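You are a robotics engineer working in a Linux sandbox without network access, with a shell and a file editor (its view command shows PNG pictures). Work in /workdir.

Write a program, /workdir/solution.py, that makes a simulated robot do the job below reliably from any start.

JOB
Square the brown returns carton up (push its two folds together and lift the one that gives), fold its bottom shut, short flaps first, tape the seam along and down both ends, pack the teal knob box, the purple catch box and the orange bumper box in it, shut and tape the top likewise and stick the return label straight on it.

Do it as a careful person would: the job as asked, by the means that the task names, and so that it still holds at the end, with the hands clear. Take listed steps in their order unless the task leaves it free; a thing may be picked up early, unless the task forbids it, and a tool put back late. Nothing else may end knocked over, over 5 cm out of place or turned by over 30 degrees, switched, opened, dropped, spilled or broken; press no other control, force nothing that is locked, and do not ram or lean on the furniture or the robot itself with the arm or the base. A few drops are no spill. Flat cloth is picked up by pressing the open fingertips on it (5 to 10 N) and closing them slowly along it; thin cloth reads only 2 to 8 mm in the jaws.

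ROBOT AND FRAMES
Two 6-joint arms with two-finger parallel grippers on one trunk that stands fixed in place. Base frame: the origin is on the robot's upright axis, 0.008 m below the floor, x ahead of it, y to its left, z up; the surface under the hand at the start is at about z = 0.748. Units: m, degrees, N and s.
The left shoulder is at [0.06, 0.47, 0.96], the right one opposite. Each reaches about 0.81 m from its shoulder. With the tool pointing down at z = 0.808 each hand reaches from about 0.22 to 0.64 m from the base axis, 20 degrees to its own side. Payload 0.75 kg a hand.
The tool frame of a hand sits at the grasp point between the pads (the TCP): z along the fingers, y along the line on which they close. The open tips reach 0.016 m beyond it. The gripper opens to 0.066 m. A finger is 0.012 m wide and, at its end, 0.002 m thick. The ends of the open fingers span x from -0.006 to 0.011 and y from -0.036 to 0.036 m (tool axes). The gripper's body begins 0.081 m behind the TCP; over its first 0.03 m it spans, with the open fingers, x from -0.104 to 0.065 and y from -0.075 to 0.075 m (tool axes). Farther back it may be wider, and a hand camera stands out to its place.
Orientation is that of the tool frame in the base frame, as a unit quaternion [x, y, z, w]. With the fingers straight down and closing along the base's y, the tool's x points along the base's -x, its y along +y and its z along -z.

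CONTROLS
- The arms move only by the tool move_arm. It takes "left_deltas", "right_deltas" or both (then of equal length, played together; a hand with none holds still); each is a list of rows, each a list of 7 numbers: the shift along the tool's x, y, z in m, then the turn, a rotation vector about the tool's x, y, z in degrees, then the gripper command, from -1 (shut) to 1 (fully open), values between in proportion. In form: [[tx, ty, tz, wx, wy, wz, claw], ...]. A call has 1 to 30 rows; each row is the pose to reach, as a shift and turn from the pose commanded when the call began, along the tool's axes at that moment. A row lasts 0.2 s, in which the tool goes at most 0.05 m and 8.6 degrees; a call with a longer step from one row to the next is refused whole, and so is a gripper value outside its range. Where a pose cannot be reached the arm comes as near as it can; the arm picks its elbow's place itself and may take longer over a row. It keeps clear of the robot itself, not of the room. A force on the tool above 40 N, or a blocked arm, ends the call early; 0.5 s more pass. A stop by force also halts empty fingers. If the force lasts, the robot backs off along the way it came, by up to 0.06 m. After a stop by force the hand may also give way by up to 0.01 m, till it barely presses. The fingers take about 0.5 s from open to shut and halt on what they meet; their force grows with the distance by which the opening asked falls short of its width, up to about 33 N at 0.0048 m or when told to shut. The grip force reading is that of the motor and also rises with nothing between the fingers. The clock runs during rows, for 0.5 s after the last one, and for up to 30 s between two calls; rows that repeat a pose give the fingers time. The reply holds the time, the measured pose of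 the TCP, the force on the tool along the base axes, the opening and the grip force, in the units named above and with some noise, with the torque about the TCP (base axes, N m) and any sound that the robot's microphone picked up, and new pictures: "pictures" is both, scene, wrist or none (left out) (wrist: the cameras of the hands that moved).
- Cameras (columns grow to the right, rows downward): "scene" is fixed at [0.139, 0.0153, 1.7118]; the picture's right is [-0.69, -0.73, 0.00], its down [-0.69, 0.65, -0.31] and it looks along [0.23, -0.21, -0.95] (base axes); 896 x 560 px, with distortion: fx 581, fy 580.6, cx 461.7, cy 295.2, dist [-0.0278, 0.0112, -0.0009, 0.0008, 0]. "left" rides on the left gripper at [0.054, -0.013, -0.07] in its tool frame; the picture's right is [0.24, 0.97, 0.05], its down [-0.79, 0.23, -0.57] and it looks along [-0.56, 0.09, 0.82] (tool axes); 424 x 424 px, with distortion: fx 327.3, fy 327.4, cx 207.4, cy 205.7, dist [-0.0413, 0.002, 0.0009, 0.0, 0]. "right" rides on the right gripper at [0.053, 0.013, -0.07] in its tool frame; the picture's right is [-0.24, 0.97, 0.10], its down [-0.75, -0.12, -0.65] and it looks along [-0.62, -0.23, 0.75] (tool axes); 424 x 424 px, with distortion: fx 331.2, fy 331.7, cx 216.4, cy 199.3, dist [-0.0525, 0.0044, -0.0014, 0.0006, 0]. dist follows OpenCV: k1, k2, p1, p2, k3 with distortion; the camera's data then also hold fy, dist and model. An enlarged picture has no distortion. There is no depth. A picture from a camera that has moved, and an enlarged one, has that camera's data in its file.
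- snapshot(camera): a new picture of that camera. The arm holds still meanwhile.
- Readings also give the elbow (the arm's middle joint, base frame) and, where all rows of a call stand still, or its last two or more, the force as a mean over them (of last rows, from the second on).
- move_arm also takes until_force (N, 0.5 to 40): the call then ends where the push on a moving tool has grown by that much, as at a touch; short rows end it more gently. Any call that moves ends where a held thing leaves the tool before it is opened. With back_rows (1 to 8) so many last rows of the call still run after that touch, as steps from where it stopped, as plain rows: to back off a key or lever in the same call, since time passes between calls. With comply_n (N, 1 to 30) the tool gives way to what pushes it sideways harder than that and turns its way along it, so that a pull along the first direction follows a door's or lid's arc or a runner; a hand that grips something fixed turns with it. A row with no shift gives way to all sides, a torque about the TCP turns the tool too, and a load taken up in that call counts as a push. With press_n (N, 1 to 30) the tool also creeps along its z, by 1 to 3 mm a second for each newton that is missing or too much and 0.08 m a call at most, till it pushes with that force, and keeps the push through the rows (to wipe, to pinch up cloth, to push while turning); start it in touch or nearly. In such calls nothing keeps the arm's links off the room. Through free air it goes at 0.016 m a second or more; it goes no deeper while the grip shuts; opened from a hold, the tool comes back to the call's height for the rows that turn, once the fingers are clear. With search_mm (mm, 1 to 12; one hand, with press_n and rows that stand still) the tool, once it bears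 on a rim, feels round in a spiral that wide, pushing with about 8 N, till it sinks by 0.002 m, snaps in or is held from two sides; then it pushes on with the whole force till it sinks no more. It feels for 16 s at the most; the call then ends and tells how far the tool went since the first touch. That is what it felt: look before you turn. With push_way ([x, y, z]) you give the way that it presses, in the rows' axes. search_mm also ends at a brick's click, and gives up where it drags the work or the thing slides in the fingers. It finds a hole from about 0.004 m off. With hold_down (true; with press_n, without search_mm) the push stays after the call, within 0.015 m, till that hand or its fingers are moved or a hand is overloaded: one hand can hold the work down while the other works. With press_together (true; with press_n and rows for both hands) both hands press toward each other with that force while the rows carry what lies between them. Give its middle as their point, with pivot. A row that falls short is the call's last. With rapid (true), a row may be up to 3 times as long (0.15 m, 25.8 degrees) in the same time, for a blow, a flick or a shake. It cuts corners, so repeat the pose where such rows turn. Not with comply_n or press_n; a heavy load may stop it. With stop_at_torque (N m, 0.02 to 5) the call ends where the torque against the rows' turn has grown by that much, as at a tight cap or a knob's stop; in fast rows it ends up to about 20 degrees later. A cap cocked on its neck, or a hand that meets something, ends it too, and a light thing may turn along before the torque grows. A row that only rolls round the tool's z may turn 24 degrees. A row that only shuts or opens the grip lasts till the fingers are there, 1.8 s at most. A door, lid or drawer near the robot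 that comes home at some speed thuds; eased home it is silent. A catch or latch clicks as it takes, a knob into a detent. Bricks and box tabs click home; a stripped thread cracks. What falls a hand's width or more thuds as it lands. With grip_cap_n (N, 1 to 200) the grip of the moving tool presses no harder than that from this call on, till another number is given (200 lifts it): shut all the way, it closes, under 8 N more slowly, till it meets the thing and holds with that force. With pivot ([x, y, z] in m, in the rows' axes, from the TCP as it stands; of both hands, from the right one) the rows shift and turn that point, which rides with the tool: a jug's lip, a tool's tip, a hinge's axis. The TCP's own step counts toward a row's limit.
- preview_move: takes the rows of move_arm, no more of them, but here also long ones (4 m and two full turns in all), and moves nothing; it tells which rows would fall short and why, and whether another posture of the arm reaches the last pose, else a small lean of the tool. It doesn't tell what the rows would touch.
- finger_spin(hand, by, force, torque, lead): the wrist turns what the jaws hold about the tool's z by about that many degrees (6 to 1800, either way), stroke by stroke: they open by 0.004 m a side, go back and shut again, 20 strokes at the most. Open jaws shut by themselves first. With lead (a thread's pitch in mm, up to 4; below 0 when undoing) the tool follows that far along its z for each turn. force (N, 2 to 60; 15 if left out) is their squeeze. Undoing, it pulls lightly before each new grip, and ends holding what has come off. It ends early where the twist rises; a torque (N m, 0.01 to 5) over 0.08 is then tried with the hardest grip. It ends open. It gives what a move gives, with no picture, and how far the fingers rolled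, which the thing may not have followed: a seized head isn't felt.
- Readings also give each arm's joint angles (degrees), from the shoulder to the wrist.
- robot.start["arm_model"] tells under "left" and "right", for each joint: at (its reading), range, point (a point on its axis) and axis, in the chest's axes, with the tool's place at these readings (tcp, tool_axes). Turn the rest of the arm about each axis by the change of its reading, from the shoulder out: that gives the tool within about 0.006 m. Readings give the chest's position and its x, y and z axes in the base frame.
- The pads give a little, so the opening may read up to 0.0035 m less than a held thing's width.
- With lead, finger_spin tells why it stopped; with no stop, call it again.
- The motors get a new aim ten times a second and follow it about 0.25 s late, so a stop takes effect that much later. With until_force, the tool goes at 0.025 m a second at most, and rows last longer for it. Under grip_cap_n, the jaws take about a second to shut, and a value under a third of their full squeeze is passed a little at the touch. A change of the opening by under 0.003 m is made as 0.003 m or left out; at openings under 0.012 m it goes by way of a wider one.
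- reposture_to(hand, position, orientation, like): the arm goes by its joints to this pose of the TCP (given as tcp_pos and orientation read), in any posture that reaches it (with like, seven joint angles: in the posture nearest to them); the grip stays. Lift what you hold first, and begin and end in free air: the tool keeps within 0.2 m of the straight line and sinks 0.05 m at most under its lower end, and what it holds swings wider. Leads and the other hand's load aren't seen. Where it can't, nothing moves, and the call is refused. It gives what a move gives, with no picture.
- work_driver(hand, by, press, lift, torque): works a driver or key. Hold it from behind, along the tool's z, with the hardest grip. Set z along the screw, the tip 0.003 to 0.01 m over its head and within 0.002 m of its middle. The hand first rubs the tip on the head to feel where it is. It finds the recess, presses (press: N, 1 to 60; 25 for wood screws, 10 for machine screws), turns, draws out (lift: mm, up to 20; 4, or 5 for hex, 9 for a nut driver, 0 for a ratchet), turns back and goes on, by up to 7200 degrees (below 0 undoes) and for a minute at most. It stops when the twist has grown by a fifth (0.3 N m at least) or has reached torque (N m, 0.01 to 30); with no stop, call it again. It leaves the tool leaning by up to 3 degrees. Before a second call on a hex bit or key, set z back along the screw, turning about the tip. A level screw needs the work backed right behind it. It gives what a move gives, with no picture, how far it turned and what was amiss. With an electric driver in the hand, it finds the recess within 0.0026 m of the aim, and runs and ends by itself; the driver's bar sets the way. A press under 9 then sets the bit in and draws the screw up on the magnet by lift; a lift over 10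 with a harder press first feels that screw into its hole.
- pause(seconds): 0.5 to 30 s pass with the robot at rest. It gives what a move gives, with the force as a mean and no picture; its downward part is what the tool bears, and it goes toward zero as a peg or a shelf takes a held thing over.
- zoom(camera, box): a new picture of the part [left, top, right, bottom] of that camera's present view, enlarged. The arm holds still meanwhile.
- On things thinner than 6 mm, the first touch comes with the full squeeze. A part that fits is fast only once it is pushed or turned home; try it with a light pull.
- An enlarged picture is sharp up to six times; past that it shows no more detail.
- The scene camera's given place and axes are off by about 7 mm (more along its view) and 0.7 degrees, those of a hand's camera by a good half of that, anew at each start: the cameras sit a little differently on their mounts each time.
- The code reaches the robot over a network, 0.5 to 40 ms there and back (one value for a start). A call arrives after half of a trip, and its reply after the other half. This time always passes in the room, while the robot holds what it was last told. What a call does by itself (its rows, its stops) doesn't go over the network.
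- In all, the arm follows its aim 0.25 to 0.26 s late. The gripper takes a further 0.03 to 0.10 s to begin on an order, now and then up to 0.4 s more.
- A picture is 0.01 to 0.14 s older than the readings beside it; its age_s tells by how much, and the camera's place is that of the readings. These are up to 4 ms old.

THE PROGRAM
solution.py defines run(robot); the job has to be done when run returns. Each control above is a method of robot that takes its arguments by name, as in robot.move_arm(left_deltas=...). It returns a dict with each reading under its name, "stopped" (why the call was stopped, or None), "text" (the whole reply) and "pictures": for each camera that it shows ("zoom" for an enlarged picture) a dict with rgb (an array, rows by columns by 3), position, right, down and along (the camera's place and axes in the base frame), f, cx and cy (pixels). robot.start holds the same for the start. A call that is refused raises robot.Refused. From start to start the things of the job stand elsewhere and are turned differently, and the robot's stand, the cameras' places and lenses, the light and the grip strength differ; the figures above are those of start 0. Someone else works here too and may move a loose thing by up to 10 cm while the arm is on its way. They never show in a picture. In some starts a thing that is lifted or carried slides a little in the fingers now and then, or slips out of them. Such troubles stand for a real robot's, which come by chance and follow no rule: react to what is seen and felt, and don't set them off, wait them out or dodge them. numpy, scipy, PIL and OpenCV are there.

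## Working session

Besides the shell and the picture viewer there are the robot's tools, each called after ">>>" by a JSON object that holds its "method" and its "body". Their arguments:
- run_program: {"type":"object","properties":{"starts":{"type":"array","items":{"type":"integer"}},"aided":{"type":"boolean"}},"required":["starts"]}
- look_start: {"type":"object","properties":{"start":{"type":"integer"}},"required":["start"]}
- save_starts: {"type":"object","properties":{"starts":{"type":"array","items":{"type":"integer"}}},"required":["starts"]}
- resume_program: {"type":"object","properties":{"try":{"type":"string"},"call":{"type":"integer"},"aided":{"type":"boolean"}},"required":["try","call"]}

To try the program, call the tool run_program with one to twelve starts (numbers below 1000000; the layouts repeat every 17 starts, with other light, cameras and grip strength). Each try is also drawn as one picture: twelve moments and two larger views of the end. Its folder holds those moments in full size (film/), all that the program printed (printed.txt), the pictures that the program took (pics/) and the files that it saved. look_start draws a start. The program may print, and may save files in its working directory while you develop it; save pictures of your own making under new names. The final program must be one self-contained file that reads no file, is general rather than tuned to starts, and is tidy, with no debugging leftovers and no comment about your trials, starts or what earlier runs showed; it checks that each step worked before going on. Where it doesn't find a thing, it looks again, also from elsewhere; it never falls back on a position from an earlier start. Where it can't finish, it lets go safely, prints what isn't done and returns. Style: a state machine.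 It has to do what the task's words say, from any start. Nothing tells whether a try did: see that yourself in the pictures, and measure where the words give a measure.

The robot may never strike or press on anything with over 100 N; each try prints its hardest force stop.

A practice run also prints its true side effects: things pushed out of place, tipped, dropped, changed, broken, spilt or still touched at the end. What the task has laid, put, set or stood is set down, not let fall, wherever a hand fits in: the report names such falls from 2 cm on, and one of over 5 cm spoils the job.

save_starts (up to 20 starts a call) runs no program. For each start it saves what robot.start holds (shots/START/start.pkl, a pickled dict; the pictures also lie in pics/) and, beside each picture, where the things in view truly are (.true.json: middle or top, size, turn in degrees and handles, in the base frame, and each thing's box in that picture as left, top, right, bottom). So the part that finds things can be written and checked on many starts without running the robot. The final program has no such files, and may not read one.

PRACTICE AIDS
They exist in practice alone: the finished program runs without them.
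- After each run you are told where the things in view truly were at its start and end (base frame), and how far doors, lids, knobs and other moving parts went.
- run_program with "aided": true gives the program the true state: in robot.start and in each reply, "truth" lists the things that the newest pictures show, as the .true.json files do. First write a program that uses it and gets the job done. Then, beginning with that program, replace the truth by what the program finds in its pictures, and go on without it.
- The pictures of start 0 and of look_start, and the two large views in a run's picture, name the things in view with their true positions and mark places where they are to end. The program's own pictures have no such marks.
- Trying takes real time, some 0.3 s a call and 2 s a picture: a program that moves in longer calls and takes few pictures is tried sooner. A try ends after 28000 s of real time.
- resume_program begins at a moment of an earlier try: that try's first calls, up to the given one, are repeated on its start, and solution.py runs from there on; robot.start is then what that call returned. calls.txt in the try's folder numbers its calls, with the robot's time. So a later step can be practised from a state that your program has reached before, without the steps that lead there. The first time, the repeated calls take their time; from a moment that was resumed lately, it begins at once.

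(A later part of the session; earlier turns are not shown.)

```bash
cd /workdir; cat src/p1_geometry.py src/p2_motion.py
```

```text
"""Erects, tapes, packs and labels the returns carton with two arms.

Lengths are in metres, angles in degrees and forces in newtons, all in the base frame.
A hand's pose is (place of its fingertips, rotation matrix); a waypoint adds the claw command.
"""
import functools
import itertools
import math
from collections import namedtuple

import cv2
import numpy as np
from scipy.optimize import least_squares
from scipy.sparse import coo_matrix
from scipy.sparse.csgraph import connected_components, dijkstra
from scipy.spatial.transform import Rotation


class Setback(Exception):
    """A step did not have the effect that it should have."""


# ---------------------------------------------------------------- geometry

X, Y, Z = np.eye(3)
Slab = namedtuple("Slab", "centre axes half")


def vec(*values):
    return np.array(values, float)


def unit(v):
    return v / np.linalg.norm(v, axis=-1, keepdims=True)


def sin(angle):
    return np.sin(np.radians(angle))


def cos(angle):
    return np.cos(np.radians(angle))


def wrap(angle, period=360):
    return (angle + period / 2) % period - period / 2


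def heading(azimuth):
    return vec(cos(azimuth), sin(azimuth), 0)


def azimuth_of(v):
    return math.degrees(math.atan2(v[1], v[0]))


def turn(axis, angle):
    """Rotation about the x (0), y (1) or z (2) axis; an array of angles gives a stack."""
    i, j = (axis + 1) % 3, (axis + 2) % 3
    matrix = np.zeros(np.shape(angle) + (3, 3))
    matrix[..., axis, axis] = 1
    matrix[..., i, i] = matrix[..., j, j] = cos(angle)
    matrix[..., j, i] = sin(angle)
    matrix[..., i, j] = -matrix[..., j, i]
    return matrix


def to_vector(matrix):
    return Rotation.from_matrix(matrix).as_rotvec(degrees=True)


def to_matrix(vector):
    return Rotation.from_rotvec(vector, degrees=True).as_matrix()


def angle_between(first, second):
    return math.degrees(math.acos(np.clip((np.sum(first * second) - 1) / 2, -1, 1)))


def aim(azimuth, pitch, roll=0):
    """Fingers toward an azimuth, `pitch` below level; without roll they close horizontally."""
    return turn(2, azimuth) @ turn(1, 90 + pitch) @ turn(2, roll)


def frame(along, closing):
    """Fingers along one direction, closing as nearly as possible along another."""
    z = unit(along)
    y = unit(closing - z * (closing @ z))
    return np.column_stack([np.cross(y, z), y, z])


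def distance_to(slab, points):
    """Signed distance from points to a slab."""
    beyond = np.abs((points - slab.centre) @ slab.axes) - slab.half
    return np.linalg.norm(np.maximum(beyond, 0), axis=-1) + np.minimum(beyond.max(-1), 0)


# ---------------------------------------------------------------- arm model

LEFT, RIGHT = HANDS = ("left", "right")
SHOULDER = {LEFT: vec(0.06, 0.47, 0.96), RIGHT: vec(0.06, -0.47, 0.96)}
MIRROR = {LEFT: vec(-1, 1, 1, -1, 1, -1), RIGHT: np.ones(6)}
UPPER_ARM = vec(0.05955, 0, 0.3)
FOREARM = 0.3
HAND_LENGTH = 0.2157
TIPS_PAST_TCP = 0.016
CAMERA_PLACE = vec(0.054, 0, -0.086)
JOINT_LOW = vec(-170, -100, 42, -173, 14, -173)
JOINT_HIGH = vec(170, 68, 172, 173, 123, 173)
JOINT_STIFFNESS = vec(43, 265, 227, 78, 37, 10.4)  # N m per radian
SHOULDER_PLATE = Slab(vec(-0.12, 0, 0.73), np.eye(3), vec(0.3, 0.62, 0.105))

# Balls (x, y, z, radius) that cover the hand, in its axes and from its fingertips.
FINGER_BALLS = np.array([(0.002, 0.002, -0.007, 0.007), (0, 0.007, -0.024, 0.012),
                         (0, 0.012, -0.046, 0.018), (0, 0.012, -0.072, 0.026)])
BODY_BALLS = np.array([(0, y, -0.106, 0.026) for y in (-0.053, -0.02, 0.02, 0.053)]
                      + [(0, 0, z, 0.038) for z in (-0.145, -0.18, -0.216)]
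                      + [(0.05, 0, -0.098, 0.022), (-0.05, 0, -0.145, 0.028),
                         (-0.098, 0, -0.138, 0.035)])
NO_BALLS = np.zeros((0, 4))


def chain(hand, q):
    """Elbow, wrist, forearm axes and hand axes for joint angles (or a stack of them)."""
    base = turn(2, q[..., 0])
    elbow = SHOULDER[hand] + base @ turn(1, q[..., 1]) @ UPPER_ARM
    forearm = base @ turn(1, q[..., 1] + q[..., 2] - 90)
    axes = forearm @ turn(0, q[..., 3]) @ turn(1, q[..., 4]) @ turn(0, q[..., 5]) @ turn(1, 90)
    return elbow, elbow + FOREARM * forearm[..., 0], forearm, axes


def forward(hand, q):
    _, wrist, _, axes = chain(hand, q)
    return wrist + HAND_LENGTH * axes[..., 2], axes


def inverse(hand, place, axes):
    """Joint angles for a pose; out of reach, those of the stretched arm."""
    wrist = place - HAND_LENGTH * axes[:, 2] - SHOULDER[hand]
    upper, span = np.linalg.norm(UPPER_ARM), np.linalg.norm(wrist)
    kink = math.degrees(math.atan2(UPPER_ARM[0], UPPER_ARM[2]))

    def corner(a, b, opposite):
        return math.degrees(math.acos(np.clip((a * a + b * b - opposite ** 2) / (2 * a * b), -1, 1)))

    waist = azimuth_of(wrist)
    shoulder = math.degrees(math.acos(wrist[2] / span)) - corner(upper, span, FOREARM) - kink
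    elbow = 180 - corner(upper, FOREARM, span) + kink
    rest = (turn(2, waist) @ turn(1, shoulder + elbow - 90)).T @ axes @ turn(1, -90)
    wrist_angles = np.degrees([math.atan2(rest[1, 0], -rest[2, 0]),
                               math.acos(np.clip(rest[0, 0], -1, 1)),
                               math.atan2(rest[0, 1], rest[0, 2])])
    return vec(waist, shoulder, elbow, *wrist_angles)


def deflection(hand, q, point, force):
    """How far the soft joints must be aimed beyond q to exert a force at a point."""
    elbow, wrist, forearm, axes = chain(hand, q)
    directions = np.array([Z, forearm[:, 1], forearm[:, 1], forearm[:, 0],
                           forearm @ turn(0, q[3]) @ Y, axes[:, 2]])
    origins = np.array([SHOULDER[hand], SHOULDER[hand], elbow, wrist, wrist, wrist])
    return np.degrees(np.cross(directions, point - origins) @ force / JOINT_STIFFNESS)


def friction_lead(q, sense):
    """How far the joints must be aimed beyond q against their sag and friction."""
    forearm = turn(1, q[1] + q[2] - 90) @ turn(0, q[3])
    fingers = forearm @ turn(1, q[4]) @ X
    hand = 0.15 * np.cross(Z, fingers)
    elbow = 0.6 * forearm[0, 0] + 0.15 * fingers[0]
    load = vec(0, sin(q[1] + 11.2) + elbow, elbow, hand @ forearm[:, 0], hand @ forearm[:, 1], 0)
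    friction = vec(0.13, 0.15, 0.25, 0.27, 0.3, 0.19) + vec(0, 0.61, 0.42, 0, 0, 0) * abs(load)
    return sense * friction - vec(0, 0.94, 0.66, 3.3, 2.3, 0) * load


def hand_balls(claw):
    finger = FINGER_BALLS + vec(0, 0.0165 * (claw + 1), 0, 0)
    return np.vstack([finger, finger * vec(1, -1, 1, 1), BODY_BALLS])


def arm_balls(hand, q, claw, cargo=NO_BALLS):
    """Centres and radii of balls that cover an arm and what it holds."""
    elbow, wrist, _, axes = chain(hand, q)
    elbow, wrist = elbow[..., None, :], wrist[..., None, :]
    local = np.vstack([hand_balls(claw), cargo])
    share = np.linspace(0, 0.85, 6)[:, None]
    centres = [wrist + (local[:, :3] + HAND_LENGTH * Z) @ np.swapaxes(axes, -1, -2),
               elbow + share * (wrist - elbow), elbow + share * (SHOULDER[hand] - elbow)]
    return np.concatenate(centres, -2), np.r_[local[:, 3], [0.042] * 6, [0.06] * 6]


# ---------------------------------------------------------------- motion

ROW_TIME = 0.2
JOINT_STEP = vec(5, 4.5, 6, 10, 8, 10)  # degrees per row through free air
SAFE_GAP = 0.03
NOUGHT = np.zeros(3)
OPEN, SHUT = 1.0, -1.0

# Where a hand's fingertips are to be, how it is turned, its claw and the force that it exerts.
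Waypoint = namedtuple("Waypoint", "place axes claw force", defaults=[NOUGHT])

# What a hand holds: its name and weight and, in the hand's axes, its covering balls, its centre
# of mass, the point with which it presses and a direction that must not come to point downward.
Cargo = namedtuple("Cargo", "name weight balls centre nose upside", defaults=[NOUGHT] * 3)
EMPTY = Cargo(None, 0, NO_BALLS)


def moved(waypoint, by):
    """The waypoint shifted and relieved of its force."""
    return Waypoint(waypoint.place + by, waypoint.axes, waypoint.claw)


def claw_for(opening):
    return min(opening / 0.033 - 1, OPEN)


class Arm:
    """One arm: its calibration, what it was last told and what it holds."""

    def __init__(self, hand):
        self.hand = hand
        self.offset = np.zeros(6)  # true joint angles less the read ones
        self.mount = np.zeros(6)  # shift and turn of its camera from the stated place
        self.sense = np.zeros(6)  # the way each joint last moved
        self.claw, self.force = OPEN, NOUGHT
        self.cargo = EMPTY
        self.q = None  # true joint angles that it is meant to have
        self.sent = None  # TCP pose that the robot holds as its command

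    @property
    def pose(self):
        return forward(self.hand, self.q)

    @property
    def waypoint(self):
        return Waypoint(*self.pose, self.claw, self.force)

    def margin(self, q):
        """Degrees left to the nearest joint limit."""
        read = q - self.offset
        return np.minimum(read - JOINT_LOW, JOINT_HIGH - read).min(-1)

    def solve(self, place, axes):
        q = inverse(self.hand, place, axes)
        if self.margin(q) < 0:
            raise Setback(f"the {self.hand} hand cannot reach {place.round(3)}: {q.round()}")
        return q

    def balls(self, q=None, claw=None):
        return arm_balls(self.hand, self.q if q is None else q,
                         self.claw if claw is None else claw, self.cargo.balls)

    def strained(self):
        """The joint angles to aim at, so that the soft joints bear the cargo and exert the force."""
        place, axes = self.pose
        return (self.q + deflection(self.hand, self.q, place + axes @ self.cargo.centre, self.cargo.weight * Z)
                + deflection(self.hand, self.q, place + axes @ self.cargo.nose, self.force))

    def rows(self, steps):
        """Rows for move_arm that bring the arm truly to each (q, claw, force) in turn."""
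        origin, origin_axes = self.sent
        rows = []
        for step in steps:
            before = self.strained()
            self.q, self.claw, self.force = step
            self.sense = np.clip(self.sense + (self.strained() - before) / 0.3, -1, 1)
            place, axes = forward(self.hand, self.strained() + friction_lead(self.q, self.sense) - self.offset)
            self.sent = place - TIPS_PAST_TCP * axes[:, 2], axes
            shift = (self.sent[0] - origin) @ origin_axes
            rows.append([float(v) for v in (*shift, *to_vector(origin_axes.T @ axes), self.claw)])
        return rows


class Mover:
    """Moves both arms, along straight lines or on planned paths round the known obstacles."""

    def __init__(self, robot):
        self.robot = robot
        self.reading = robot.start
        self.arms = {hand: Arm(hand) for hand in HANDS}
        self.obstacles = {"shoulder plate": [SHOULDER_PLATE]}
        self.sounds = []

    def read_pose(self, hand):
        axes = Rotation.from_quat(self.reading[hand + "_orientation"]).as_matrix()
        return vec(*self.reading[hand + "_tcp_pos"]), axes

    def read_joints(self, hand):
        place, axes = self.read_pose(hand)
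        return inverse(hand, place + TIPS_PAST_TCP * axes[:, 2], axes)

    def true_joints(self, hand):
        return self.read_joints(hand) + self.arms[hand].offset

    def true_pose(self, hand):
        return forward(hand, self.true_joints(hand))

    def opening(self, hand):
        return self.reading[hand + "_gripper_width"]

    def adopt(self, hand):
        """Takes the measured pose as the commanded one, as the robot does after a stop."""
        arm = self.arms[hand]
        arm.sent, arm.q = self.read_pose(hand), self.true_joints(hand)
        arm.sense, arm.force = np.zeros(6), NOUGHT

    def anchor(self, hand):
        """Commands the present pose outright, so that later rows have a known origin."""
        self.adopt(hand)
        self.reading = self.robot.reposture_to(
            hand=hand, position=list(self.reading[hand + "_tcp_pos"]),
            orientation=list(self.reading[hand + "_orientation"]),
            like=list(self.reading[hand + "_joint angles"]))

    def play(self, steps, hold=1, **options):
        """Plays a list of (q, claw, force) for each hand named, one row apiece."""
        length = max(map(len, steps.values())) + hold
        steps = {hand: s + s[-1:] * (length - len(s)) for hand, s in steps.items()}
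        for first in range(0, length, 30):
            rows = {hand + "_deltas": self.arms[hand].rows(s[first:first + 30])
                    for hand, s in steps.items()}
            self.reading = self.robot.move_arm(**rows, **options)
            self.sounds += str(self.reading.get("heard") or "").replace(",", " ").split()
            if self.reading["stopped"]:
                for hand in steps:
                    self.adopt(hand)
                raise Setback(f"the move was stopped: {self.reading['stopped']}")
            if any("out of reach" in key for key in self.reading):
                for hand in steps:
                    self.anchor(hand)
                raise Setback("a move fell short")

    def go(self, speed=0.12, hold=1, **paths):
        """Takes each hand named along straight lines through its waypoints, in step."""
        steps = {hand: [] for hand in paths}
        here = [self.arms[hand].waypoint for hand in paths]
        for there in zip(*paths.values()):
            count = math.ceil(max(max(np.linalg.norm(b.place - a.place) / (speed * ROW_TIME),
                                      np.linalg.norm(b.force - a.force) / 2, angle_between(a.axes, b.axes) / 6, 1)
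                                  for a, b in zip(here, there)))
            for hand, a, b in zip(paths, here, there):
                swing = to_vector(a.axes.T @ b.axes)
                for share in np.arange(1, count + 1) / count:
                    q = self.arms[hand].solve(a.place + share * (b.place - a.place), a.axes @ to_matrix(share * swing))
                    steps[hand].append((q, b.claw, a.force + share * (b.force - a.force)))
            here = there
        for hand, path in steps.items():
            if abs(np.diff([self.arms[hand].q] + [step[0] for step in path], axis=0)).max() > 60:
                raise Setback(f"the {hand} wrist would have to wind past its limit")
        self.play(steps, hold)

    def shift(self, speed=0.12, hold=1, **shifts):
        self.go(speed, hold, **{hand: [moved(self.arms[hand].waypoint, by)] for hand, by in shifts.items()})

    def grip(self, hand, claw, hold=3, **options):
        self.play({hand: [(self.arms[hand].q, claw, self.arms[hand].force)]}, hold, **options)

    def wait(self, seconds):
        self.reading = self.robot.pause(seconds=seconds)

    def clearance(self, hand, q, claw=None, ignore=(), other_q=None):
        """Least gap to the obstacles, and to the other arm unless "arm" is to be ignored."""
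        centres, radii = self.arms[hand].balls(q, claw)
        gaps = [(distance_to(slab, centres) - radii).min(-1)
                for name, slabs in self.obstacles.items() if name not in ignore for slab in slabs]
        column = Slab(SHOULDER[hand] - 0.06 * Z, np.eye(3), vec(0.06, 0.06, 0.1))
        gaps.append((distance_to(column, centres) - radii)[..., :-12].min(-1))
        if "arm" not in ignore:
            others, other_radii = self.arms[LEFT if hand == RIGHT else RIGHT].balls(other_q)
            apart = np.linalg.norm(centres[..., None, :] - others[..., None, :, :], axis=-1)
            gaps.append((apart - radii[:, None] - other_radii).min((-1, -2)))
        return np.min(gaps, axis=0)

    def ease(self, hand, path, ignore=()):
        """How easily a hand passes through waypoints: 1 with ample room, below 0 not at all."""
        q = np.array([inverse(hand, waypoint.place, waypoint.axes) for waypoint in path])
        if abs(np.diff(q, axis=0)).max(initial=0) > 120:
            return -9
        gaps = self.clearance(hand, q, max(waypoint.claw for waypoint in path), ("arm", *ignore))
        return min((self.arms[hand].margin(q).min() - 3) / 10, (q[:, 2].min() - 48) / 12, gaps.min() / 0.015, 1)

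    def plan(self, hand, goal, claw, other_q):
        """Joint angles, row by row, of a short free path through a roadmap of random postures."""
        arm = self.arms[hand]
        ends = np.array([arm.q, goal])
        end_gaps = self.clearance(hand, ends, claw, other_q=other_q) - 0.004

        def rows_apart(a, b):
            return np.linalg.norm((a[:, None] - b) / JOINT_STEP, axis=-1)

        def free(q):
            wanted = np.minimum((end_gaps + 0.004 * rows_apart(q, ends)).min(1), SAFE_GAP)
            upright = (forward(hand, q)[1] @ arm.cargo.upside)[:, 2] > -0.2
            return upright & (self.clearance(hand, q, claw, other_q=other_q) > wanted)

        random = np.random.default_rng(0)
        for count, spread in ((0, 0), (120, 3), (300, 5), (600, 7)):
            nodes = (arm.q + random.uniform(-0.2, 1.2, (count, 1)).clip(0, 1) * (goal - arm.q)
                     + random.normal(size=(count, 6)) * random.uniform(0, spread, (count, 1)) * JOINT_STEP)
            nodes = np.vstack([ends, nodes])
            nodes = nodes[(np.arange(count + 2) < 2) | (arm.margin(nodes) > 3) & free(nodes)]
            lengths = rows_apart(nodes, nodes)
            costs = lengths + 1 + 0.02 * lengths ** 2
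            checked = set()
            for _ in range(250):
                before = dijkstra(costs, indices=1, return_predecessors=True)[1]
                if before[0] < 0:
                    break
                route = [0]
                while route[-1] != 1:
                    route.append(before[route[-1]])
                for a, b in set(zip(route, route[1:])) - checked:
                    if not free(np.linspace(nodes[a], nodes[b], int(2 * lengths[a, b]) + 3)[1:-1]).all():
                        costs[a, b] = costs[b, a] = np.inf
                        break
                    checked.add((a, b))
                else:
                    return self.paced(hand, nodes[route])
        raise Setback(f"there is no free path for the {hand} arm")

    @staticmethod
    def paced(hand, corners):
        """Spreads rows over a path in joint space, easing in and out."""
        q = np.vstack([np.linspace(a, b, 40) for a, b in zip(corners, corners[1:])])
        places, axes = forward(hand, q)
        effort = np.max([np.linalg.norm(np.diff(places, axis=0), axis=1) / 0.036,
                         [angle_between(a, b) / 6.5 for a, b in zip(axes, axes[1:])],
                         abs(np.diff(q, axis=0) / JOINT_STEP).max(1)], axis=0)
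        done = np.r_[0, np.cumsum(effort + 1e-9)]
        pace = np.r_[0.4, np.ones(math.ceil(done[-1]) - 1), 0.5, 0.2]
        marks = np.cumsum(pace) / pace.sum() * done[-1]
        return np.column_stack([np.interp(marks, done, joint) for joint in q.T])

    def travel(self, hold=1, **goals):
        """Takes each hand named to its waypoint on a free path; both at once where that is safe."""
        paths = {}
        for hand, (place, axes, claw, _) in goals.items():
            other_q = next(iter(paths.values()))[-1] if paths else None
            arm = self.arms[hand]
            paths[hand] = self.plan(hand, arm.solve(place, axes), max(claw, arm.claw), other_q)
        steps = {hand: [(q, goals[hand].claw, NOUGHT) for q in path] for hand, path in paths.items()}
        if len(paths) == 2:
            rows = np.arange(max(map(len, paths.values())))
            left, right = (paths[hand].take(rows, axis=0, mode="clip") for hand in HANDS)
            gaps = self.clearance(LEFT, left, ignore=self.obstacles, other_q=right)
            if gaps.min() < min(SAFE_GAP, gaps[0], gaps[-1]):
                first = next(iter(goals))
                self.play({first: steps.pop(first)}, 0)
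        self.play(steps, hold)
```

```bash
cd /workdir; cat src/p3_cameras.py src/p4_fitting.py
```

```text
# ---------------------------------------------------------------- cameras

PLAN_LOW, PLAN_HIGH = vec(0.12, -0.8), vec(0.85, 0.45)  # corners of the area that is searched


class View:
    """A picture with its camera's pose, and the balls of the arms that may hide things in it."""

    def __init__(self, picture, hand=None, read_joints=None, claws=None):
        self.rgb = np.ascontiguousarray(picture["rgb"], np.uint8)
        self.focal = vec(picture["f"], picture.get("fy", picture["f"]))
        self.middle = vec(picture["cx"], picture["cy"])
        self.distortion = vec(*picture.get("dist", [0] * 5))
        left, _, right = np.linalg.svd(np.column_stack([picture[k] for k in ("right", "down", "along")]))
        self.stated = self.place, self.axes = vec(*picture["position"]), left @ right
        self.hand, self.read_joints, self.claws = hand, read_joints, claws
        self.balls = np.zeros((0, 3)), np.zeros(0)
        self.fields = {}

    def corrected(self, mount, offset=None):
        """The camera's true pose, given the errors of its mount and of its arm's joints."""
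        place, axes = self.stated
        if self.hand is None:
            return place + mount[:3], to_matrix(mount[3:]) @ axes
        q = self.read_joints[self.hand]
        tips, hand_axes = forward(self.hand, np.array([q, q + offset]))
        return (tips[1] + hand_axes[1] @ ((place - tips[0]) @ hand_axes[0] + mount[:3]),
                hand_axes[1] @ to_matrix(mount[3:]) @ hand_axes[0].T @ axes)

    def project(self, points):
        local = (points - self.place) @ self.axes
        xy = np.clip(local[..., :2] / np.maximum(local[..., 2:], 1e-3), -1.3, 1.3)
        square = (xy ** 2).sum(-1, keepdims=True)
        k1, k2, p1, p2, _ = self.distortion
        skew = vec(p2, p1)
        bent = xy * (1 + k1 * square + k2 * square ** 2 + 2 * (xy @ skew)[..., None]) + square * skew
        return bent * self.focal + self.middle

    def sees(self, points, slabs=()):
        """Which points lie in the picture and behind neither the robot nor one of the slabs."""
        pixels = self.project(points)
        seen = ((pixels > 3) & (pixels < vec(*self.rgb.shape[1::-1]) - 4)).all(-1)
        seen &= ~behind_balls(self.place, points, self.balls[0], 1.15 * self.balls[1])
        return seen & ~behind_slabs(self.place, points, [SHOULDER_PLATE, *slabs])


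def sample(image, pixels):
    """Values of an image at a two-dimensional array of pixel positions."""
    return cv2.remap(image, pixels.astype(np.float32), None, cv2.INTER_LINEAR,
                     borderMode=cv2.BORDER_REPLICATE)


def behind_balls(eye, points, centres, radii):
    rays, centres = points - eye, centres - eye
    lengths = np.linalg.norm(rays, axis=-1, keepdims=True)
    along = rays / lengths @ centres.T
    nearest = np.clip(along, 0, lengths)
    squares = (centres ** 2).sum(1)
    return ((squares - 2 * along * nearest + nearest ** 2 < radii ** 2) & (squares > 1.5 * radii ** 2)).any(-1)


def behind_slabs(eye, points, slabs):
    rays = unit(eye - points)
    hidden = np.zeros(points.shape[:-1], bool)
    for slab in slabs:
        start, way = (points - slab.centre) @ slab.axes, rays @ slab.axes + 1e-12
        ends = (np.multiply.outer((-1, 1), np.ones_like(way)) * (slab.half - 1e-4) - start) / way
        hidden |= ends.max(0).min(-1) > np.maximum(ends.min(0).max(-1), 0)
    return hidden


def level_grid(low, high, height, step):
    """Points of a level rectangle: x grows down the rows and y along the columns."""
    x, y = np.meshgrid(np.arange(low[0], high[0], step), np.arange(low[1], high[1], step), indexing="ij")
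    return np.dstack([x, y, np.full_like(x, height)])


def plan_view(views, height):
    """The table from far above, blended from the views; what lies at `height` comes out sharp."""
    step, far = 0.006, 100.0
    grid = level_grid(PLAN_LOW, PLAN_HIGH, height, step)
    total, weights = 0, 1e-3
    for view in views:
        rays = view.place - grid
        detail = view.focal[0] * rays[..., 2] / (rays ** 2).sum(2)
        inside = cv2.blur(cv2.erode(view.sees(grid).astype(np.float32), np.ones((7, 7))), (7, 7))
        pixels, weight = (cv2.resize(coarse, None, fx=4, fy=4) for coarse in (view.project(grid), inside * detail))
        total, weights = total + sample(view.rgb, pixels) * weight[..., None], weights + weight[..., None]
    return View(dict(rgb=total / weights, f=4 * far / step, cx=1.5, cy=1.5, position=(*PLAN_LOW, height + far),
                     right=Y, down=X, along=-Z))


def track_features(views):
    """Features seen in three views or more: for each sighting its track, its view and its ray."""
    low, step, height = vec(0.15, -0.75, 0), 0.001, 0.76
    grid = level_grid(low, (0.95, 0.6), height, step)
    sift, matcher = cv2.SIFT_create(2500, contrastThreshold=0.008), cv2.BFMatcher()
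    found = []
    for view in views:
        flat = sample(cv2.cvtColor(view.rgb, cv2.COLOR_RGB2GRAY), view.project(grid))
        mask = cv2.resize(view.sees(grid[4::8, 4::8]).astype(np.uint8), flat.shape[::-1])
        keys, looks = sift.detectAndCompute(flat, cv2.erode(mask, np.ones((9, 9))))
        spots = np.array([(k.pt[1] * step, k.pt[0] * step, height) for k in keys]).reshape(-1, 3) + low
        local = (spots - view.place) @ view.axes
        found.append((spots, local / local[:, 2:], looks, vec(*(k.angle for k in keys))))
    first = np.cumsum([0] + [len(f[0]) for f in found])
    links = [np.zeros((0, 2), int)]
    for i, j in itertools.combinations(range(len(views)), 2):
        (spots_i, rays_i, looks_i, turns_i), (spots_j, rays_j, looks_j, turns_j) = found[i], found[j]
        if min(len(spots_i), len(spots_j)) < 12 or views[i].hand is views[j].hand is None:
            continue
        a, b = np.array([(m.queryIdx, m.trainIdx) for m, rival in matcher.knnMatch(looks_i, looks_j, k=2)
                         if m.distance < 0.75 * rival.distance], int).reshape(-1, 2).T
        near = (np.linalg.norm(spots_i[a] - spots_j[b], axis=1) < 0.18) & (abs(wrap(turns_i[a] - turns_j[b])) < 20)
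        if near.sum() < 10:
            continue
        a, b = a[near], b[near]
        agree = cv2.findEssentialMat(rays_i[a, :2], rays_j[b, :2], np.eye(3), cv2.RANSAC, 0.999, 0.003)[1]
        if agree is not None and agree.sum() >= 9:
            links.append(np.c_[first[i] + a, first[j] + b][agree[:, 0] > 0])
    links = np.vstack(links)
    track = connected_components(coo_matrix((np.ones(len(links)), links.T), (first[-1],) * 2))[1]
    source = np.repeat(np.arange(len(views)), np.diff(first))
    sightings = np.bincount(track)
    distinct = np.bincount(np.unique(np.c_[track, source], axis=0)[:, 0])
    keep = ((sightings >= 3) & (sightings == distinct))[track]
    return (np.unique(track[keep], return_inverse=True)[1], source[keep],
            unit(np.vstack([f[1] for f in found])[keep]))


class Eyes:
    """Takes pictures and knows the errors of the cameras' stated poses."""

    def __init__(self, mover):
        self.mover = mover
        self.mount = np.zeros(6)
        self.overview = self.view(mover.robot.start["pictures"]["scene"])

    def view(self, picture, hand=None):
        joints = {h: self.mover.read_joints(h) for h in HANDS}
        claws = {h: claw_for(self.mover.opening(h)) for h in HANDS}
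        return self.correct(View(picture, hand, joints, claws))

    def correct(self, view):
        arms = self.mover.arms
        errors = (arms[view.hand].mount, arms[view.hand].offset) if view.hand else (self.mount,)
        view.place, view.axes = view.corrected(*errors)
        balls = [arm_balls(h, view.read_joints[h] + arms[h].offset, view.claws[h]) for h in HANDS]
        view.balls = tuple(map(np.concatenate, zip(*balls)))
        return view

    def wrist(self, hand):
        return self.view(self.mover.robot.snapshot(camera=hand)["pictures"][hand], hand)

    def scene(self, centre, radius):
        """The scene camera's enlarged view of a ball of space."""
        whole = self.overview
        size = vec(*whole.rgb.shape[1::-1]) - 1
        half = whole.focal * radius / np.linalg.norm(centre - whole.place)
        middle = np.clip(whole.project(centre), 20, size - 20)
        box = [int(v) for v in np.clip([middle - half, middle + half], 0, size).ravel()]
        return self.view(self.mover.robot.zoom(camera="scene", box=box)["pictures"]["zoom"])

    def calibrate(self, views):
        """Fits the joint and camera errors under which all views agree; returns the features' places."""
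        track, source, rays = track_features(views)
        if len(track) < 150:
            raise Setback("the pictures share too few features")
        spread = np.r_[[0.006] * 3, [0.5] * 3, ([1, 1, 1, 2, 2, 3] + [0.004] * 3 + [0.3] * 3) * 2]
        sharpness = vec(*(500 if view.hand else 1500 for view in views))[source]
        gather = coo_matrix((np.ones(len(track)), (track, np.arange(len(track))))).tocsr()

        def split(x):
            parts = (x * spread).reshape(5, 6)
            return {None: (parts[0],), LEFT: (parts[2], parts[1]), RIGHT: (parts[4], parts[3])}

        def intersect(x, weights):
            places, axes = map(np.array, zip(*(view.corrected(*split(x)[view.hand]) for view in views)))
            ways = np.einsum("nij,nj->ni", axes[source], rays)
            across = np.eye(3) - ways[:, :, None] * ways[:, None, :]
            pull = across * weights[:, None, None] ** 2
            points = np.linalg.solve((gather @ pull.reshape(-1, 9)).reshape(-1, 3, 3) + 1e-6 * np.eye(3),
                                     (gather @ np.einsum("nij,nj->ni", pull, places[source]))[..., None])[..., 0]
            seen = points[track] - places[source]
            depths = np.maximum((seen * ways).sum(1), 0.1)
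            return points, depths, np.einsum("nij,nj->ni", across, seen) * (sharpness / depths)[:, None]

        x, trust, weights = np.zeros(len(spread)), np.ones(len(track)), np.full(len(track), 1000.0)
        for tolerance in (60, 30, 15, 8, 4, 2, 1.5, 1, 1, 1):
            for _ in range(3):
                points, depths, misses = intersect(x, weights)
                trust = 1 / np.sqrt(1 + (misses ** 2).sum(1) / tolerance ** 2)
                weights = trust * sharpness / depths
            x = least_squares(lambda x: np.r_[(intersect(x, weights)[2] * trust[:, None]).ravel(), x],
                              x, max_nfev=3, x_scale=10.0).x
        fits = trust > 0.6
        for hand in (None, *HANDS):
            useful = sum(fits[source == i].sum() >= 12 for i, view in enumerate(views) if view.hand == hand)
            if useful < (4 if hand else 1):
                raise Setback(f"the {hand or 'scene'} camera could not be calibrated")
        self.mount, = split(x)[None]
        for hand, arm in self.mover.arms.items():
            arm.q = arm.q + split(x)[hand][1] - arm.offset
            arm.mount, arm.offset = split(x)[hand]
        for view in (self.overview, *views):
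            self.correct(view)
        LOG("calib", np.bincount(source, fits).astype(int), np.median(np.linalg.norm(misses, axis=1)), self.mount, [a.offset for a in self.mover.arms.values()])
        return points[np.bincount(track, fits) >= 3]


# ---------------------------------------------------------------- fitting outlines to pictures

# Points along a thing's edges, the edges' directions there, and the slabs that may hide them.
Outline = namedtuple("Outline", "points tangents slabs")


@functools.cache
def cube_edges(counts):
    rows = [(np.roll(((2 * i + 1) / count - 1, a, b), axis), np.roll(X, axis))
            for axis, count in enumerate(counts) for i in range(count) for a in (-1, 1) for b in (-1, 1)]
    return tuple(map(np.array, zip(*rows)))


def slab_outline(slab, counts):
    """A slab's edges, with `counts` points on each one that runs along its three axes."""
    points, tangents = cube_edges(counts)
    return Outline(slab.centre + points * slab.half @ slab.axes.T, tangents @ slab.axes.T, [slab])


def line_outline(start, end, count):
    points = start + np.outer((np.arange(count) + 0.5) / count, end - start)
    return Outline(points, np.tile(unit(end - start), (count, 1)), [])


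def sheet_outline(slab, counts):
    """The four edges of a thin slab's upper face."""
    corners = [slab.centre + slab.axes @ (slab.half * (a, b, 1)) for a, b in ((1, 1), (-1, 1), (-1, -1), (1, -1))]
    return assemble([line_outline(corners[i - 1], corners[i], counts[1 - i % 2]) for i in range(4)] + [solid(slab)])


def solid(slab):
    return Outline(np.zeros((0, 3)), np.zeros((0, 3)), [slab])


def ring_outline(centre, radius, count):
    spokes = turn(2, np.arange(count) * 360 / count)
    return Outline(centre + radius * spokes[..., 0], spokes[..., 1], [])


def placed(slab, origin, axes):
    return Slab(origin + axes @ slab.centre, axes @ slab.axes, slab.half)


def assemble(parts, origin=np.zeros(3), axes=np.eye(3)):
    """Joins outlines that are given in a thing's own frame and sets them in the base frame."""
    points, tangents, slabs = zip(*parts)
    return Outline(origin + np.vstack(points) @ axes.T, np.vstack(tangents) @ axes.T,
                   [placed(slab, origin, axes) for slab in itertools.chain(*slabs)])


def edge_field(view, blur):
    """For each pixel, how clearly an edge runs through it, as a vector at twice its angle."""
    blur = round(blur)
    if blur and blur not in view.fields:
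        view.fields[blur] = cv2.GaussianBlur(edge_field(view, 0), None, blur)
    elif blur not in view.fields:
        tone = cv2.GaussianBlur(np.log(view.rgb.astype(np.float32) + 25), None, 0.8)
        tone = tone @ np.float32([(0.33, 1.1, -0.8), (0.34, 0, 1.6), (0.33, -1.1, -0.8)])
        tone[..., 1:] = cv2.GaussianBlur(tone[..., 1:], None, 0.8)
        dx, dy = (cv2.Sobel(tone, -1, *order, scale=1 / 8) for order in ((1, 0), (0, 1)))
        xx, yy, xy = (cv2.GaussianBlur(v.sum(2), None, 0.5) for v in (dx * dx, dy * dy, dx * dy))
        around = cv2.dilate(xx + yy, np.ones((5, 5))) + 4 * np.quantile(xx + yy, 0.4) + 2e-4
        view.fields[0] = np.dstack([yy - xx, -2 * xy]) / around[..., None].astype(np.float32)
    return view.fields[blur]


def trace(view, outline, others):
    """The part of an outline that a view shows: which points, their pixels and their directions there."""
    seen = view.sees(outline.points, [*outline.slabs, *others])
    pixels = view.project(outline.points[seen])
    return seen, pixels, unit(view.project(outline.points[seen] + 0.001 * outline.tangents[seen]) - pixels + 1e-9)


def agreement(field, pixels, ways):
    """How well the edges at pixels (tries by points) run along the points' directions."""
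    values = cv2.remap(field, pixels.astype(np.float32), None, cv2.INTER_LINEAR)
    return values[..., 0] * (ways[:, 0] ** 2 - ways[:, 1] ** 2) + values[..., 1] * 2 * ways[:, 0] * ways[:, 1]


def pixels_per_metre(view, outline):
    return view.focal[0] / np.linalg.norm(outline.points.mean(0) - view.place)


class Fitter:
    """Fits a model, which turns parameters (x, y, yaw and more) into an outline, to some views."""

    def __init__(self, model, views, others=()):
        self.model, self.views, self.others = model, views, others

    def traces(self, outline):
        traces = [(view, *trace(view, outline, self.others)) for view in self.views]
        return [t for t in traces if t[1].sum() > 3]

    def support(self, params):
        """The mean agreement of the visible edge points, lowered where few are visible."""
        outline = self.model(params)
        scores = [agreement(edge_field(view, 0), pixels[None], ways)[0]
                  for view, _, pixels, ways in self.traces(outline)]
        return sum(map(np.sum, scores)) / (sum(map(len, scores)) + 0.05 * len(outline.points))

    def search(self, variants, shifts=np.zeros((1, 3)), blur=0.003, count=1):
        """The best few among variants of the parameters, each tried at all the level shifts."""
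        scores = np.zeros((len(variants), len(shifts)))
        for score, params in zip(scores, variants):
            outline = self.model(params)
            for view, seen, _, ways in self.traces(outline):
                scale = pixels_per_metre(view, outline)
                thin = slice(None, None, 1 + len(ways) * len(shifts) // 100000)
                pixels = view.project(outline.points[seen][thin] + shifts[:, None])
                score += agreement(edge_field(view, blur * scale), pixels, ways[thin]).mean(1) * len(ways) * scale ** 0.5
        best = []
        for flat in np.argsort(-scores, axis=None)[:3000]:
            variant, shift = divmod(flat, len(shifts))
            params = np.r_[variants[variant][:2] + shifts[shift, :2], variants[variant][2:]]
            if all(np.linalg.norm((params - other)[:3] / (0.015, 0.015, 10)) > 1 for other in best):
                best.append(params)
                if len(best) == count:
                    break
        return best

    def refine(self, params, leeway, reaches=(0.004, 0.003, 0.002, 0.0015, 0.001, 0.001)):
        """Draws the outline onto the nearest edges; `leeway` is how far each parameter may be off."""
        free = np.diag(leeway)[leeway > 0]
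        change = np.zeros(len(free))
        for reach in reaches:
            outline = self.model(params + change @ free)
            nudged = np.array([self.model(params + change @ free + 0.01 * step).points for step in free])
            stiffness, pull = np.eye(len(free)), -change
            for view, seen, pixels, ways in self.traces(outline):
                normals = ways[:, ::-1] * (-1, 1)
                width = max(reach * pixels_per_metre(view, outline), 1.2)
                offsets = np.linspace(-2.5, 2.5, 31)[:, None]
                profile = agreement(edge_field(view, 0), pixels + width * offsets[..., None] * normals, ways)
                weights = np.maximum(profile, 0) ** 3 * np.exp(-offsets ** 2 / 2)
                total = weights.sum(0) + 1e-6
                clarity = weights.max(0) / (weights.max(0) + 0.05) / 3
                rates = ((view.project(nudged[:, seen]) - pixels) * normals).sum(2) / (0.01 * width)
                stiffness += rates * clarity @ rates.T
                pull = pull + rates * clarity @ (1.4 * (weights * offsets).sum(0) / total)
            change += np.linalg.solve(stiffness, pull)
        return params + change @ free

    def locate(self, guesses, leeway, radius, turns=(0,), step=0.004, count=1):
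        """The best fit within a radius of some guesses, tried at the given changes of yaw."""
        span = math.ceil(radius / step) * step
        shifts = level_grid((-span, -span), (span + 1e-6,) * 2, 0, step).reshape(-1, 3)
        variants = [guess + by * np.eye(len(guess))[2] for guess in guesses for by in turns]
        return max((self.refine(start, leeway) for start in self.search(variants, shifts, 0.4 * step, count)),
                   key=self.support)
```

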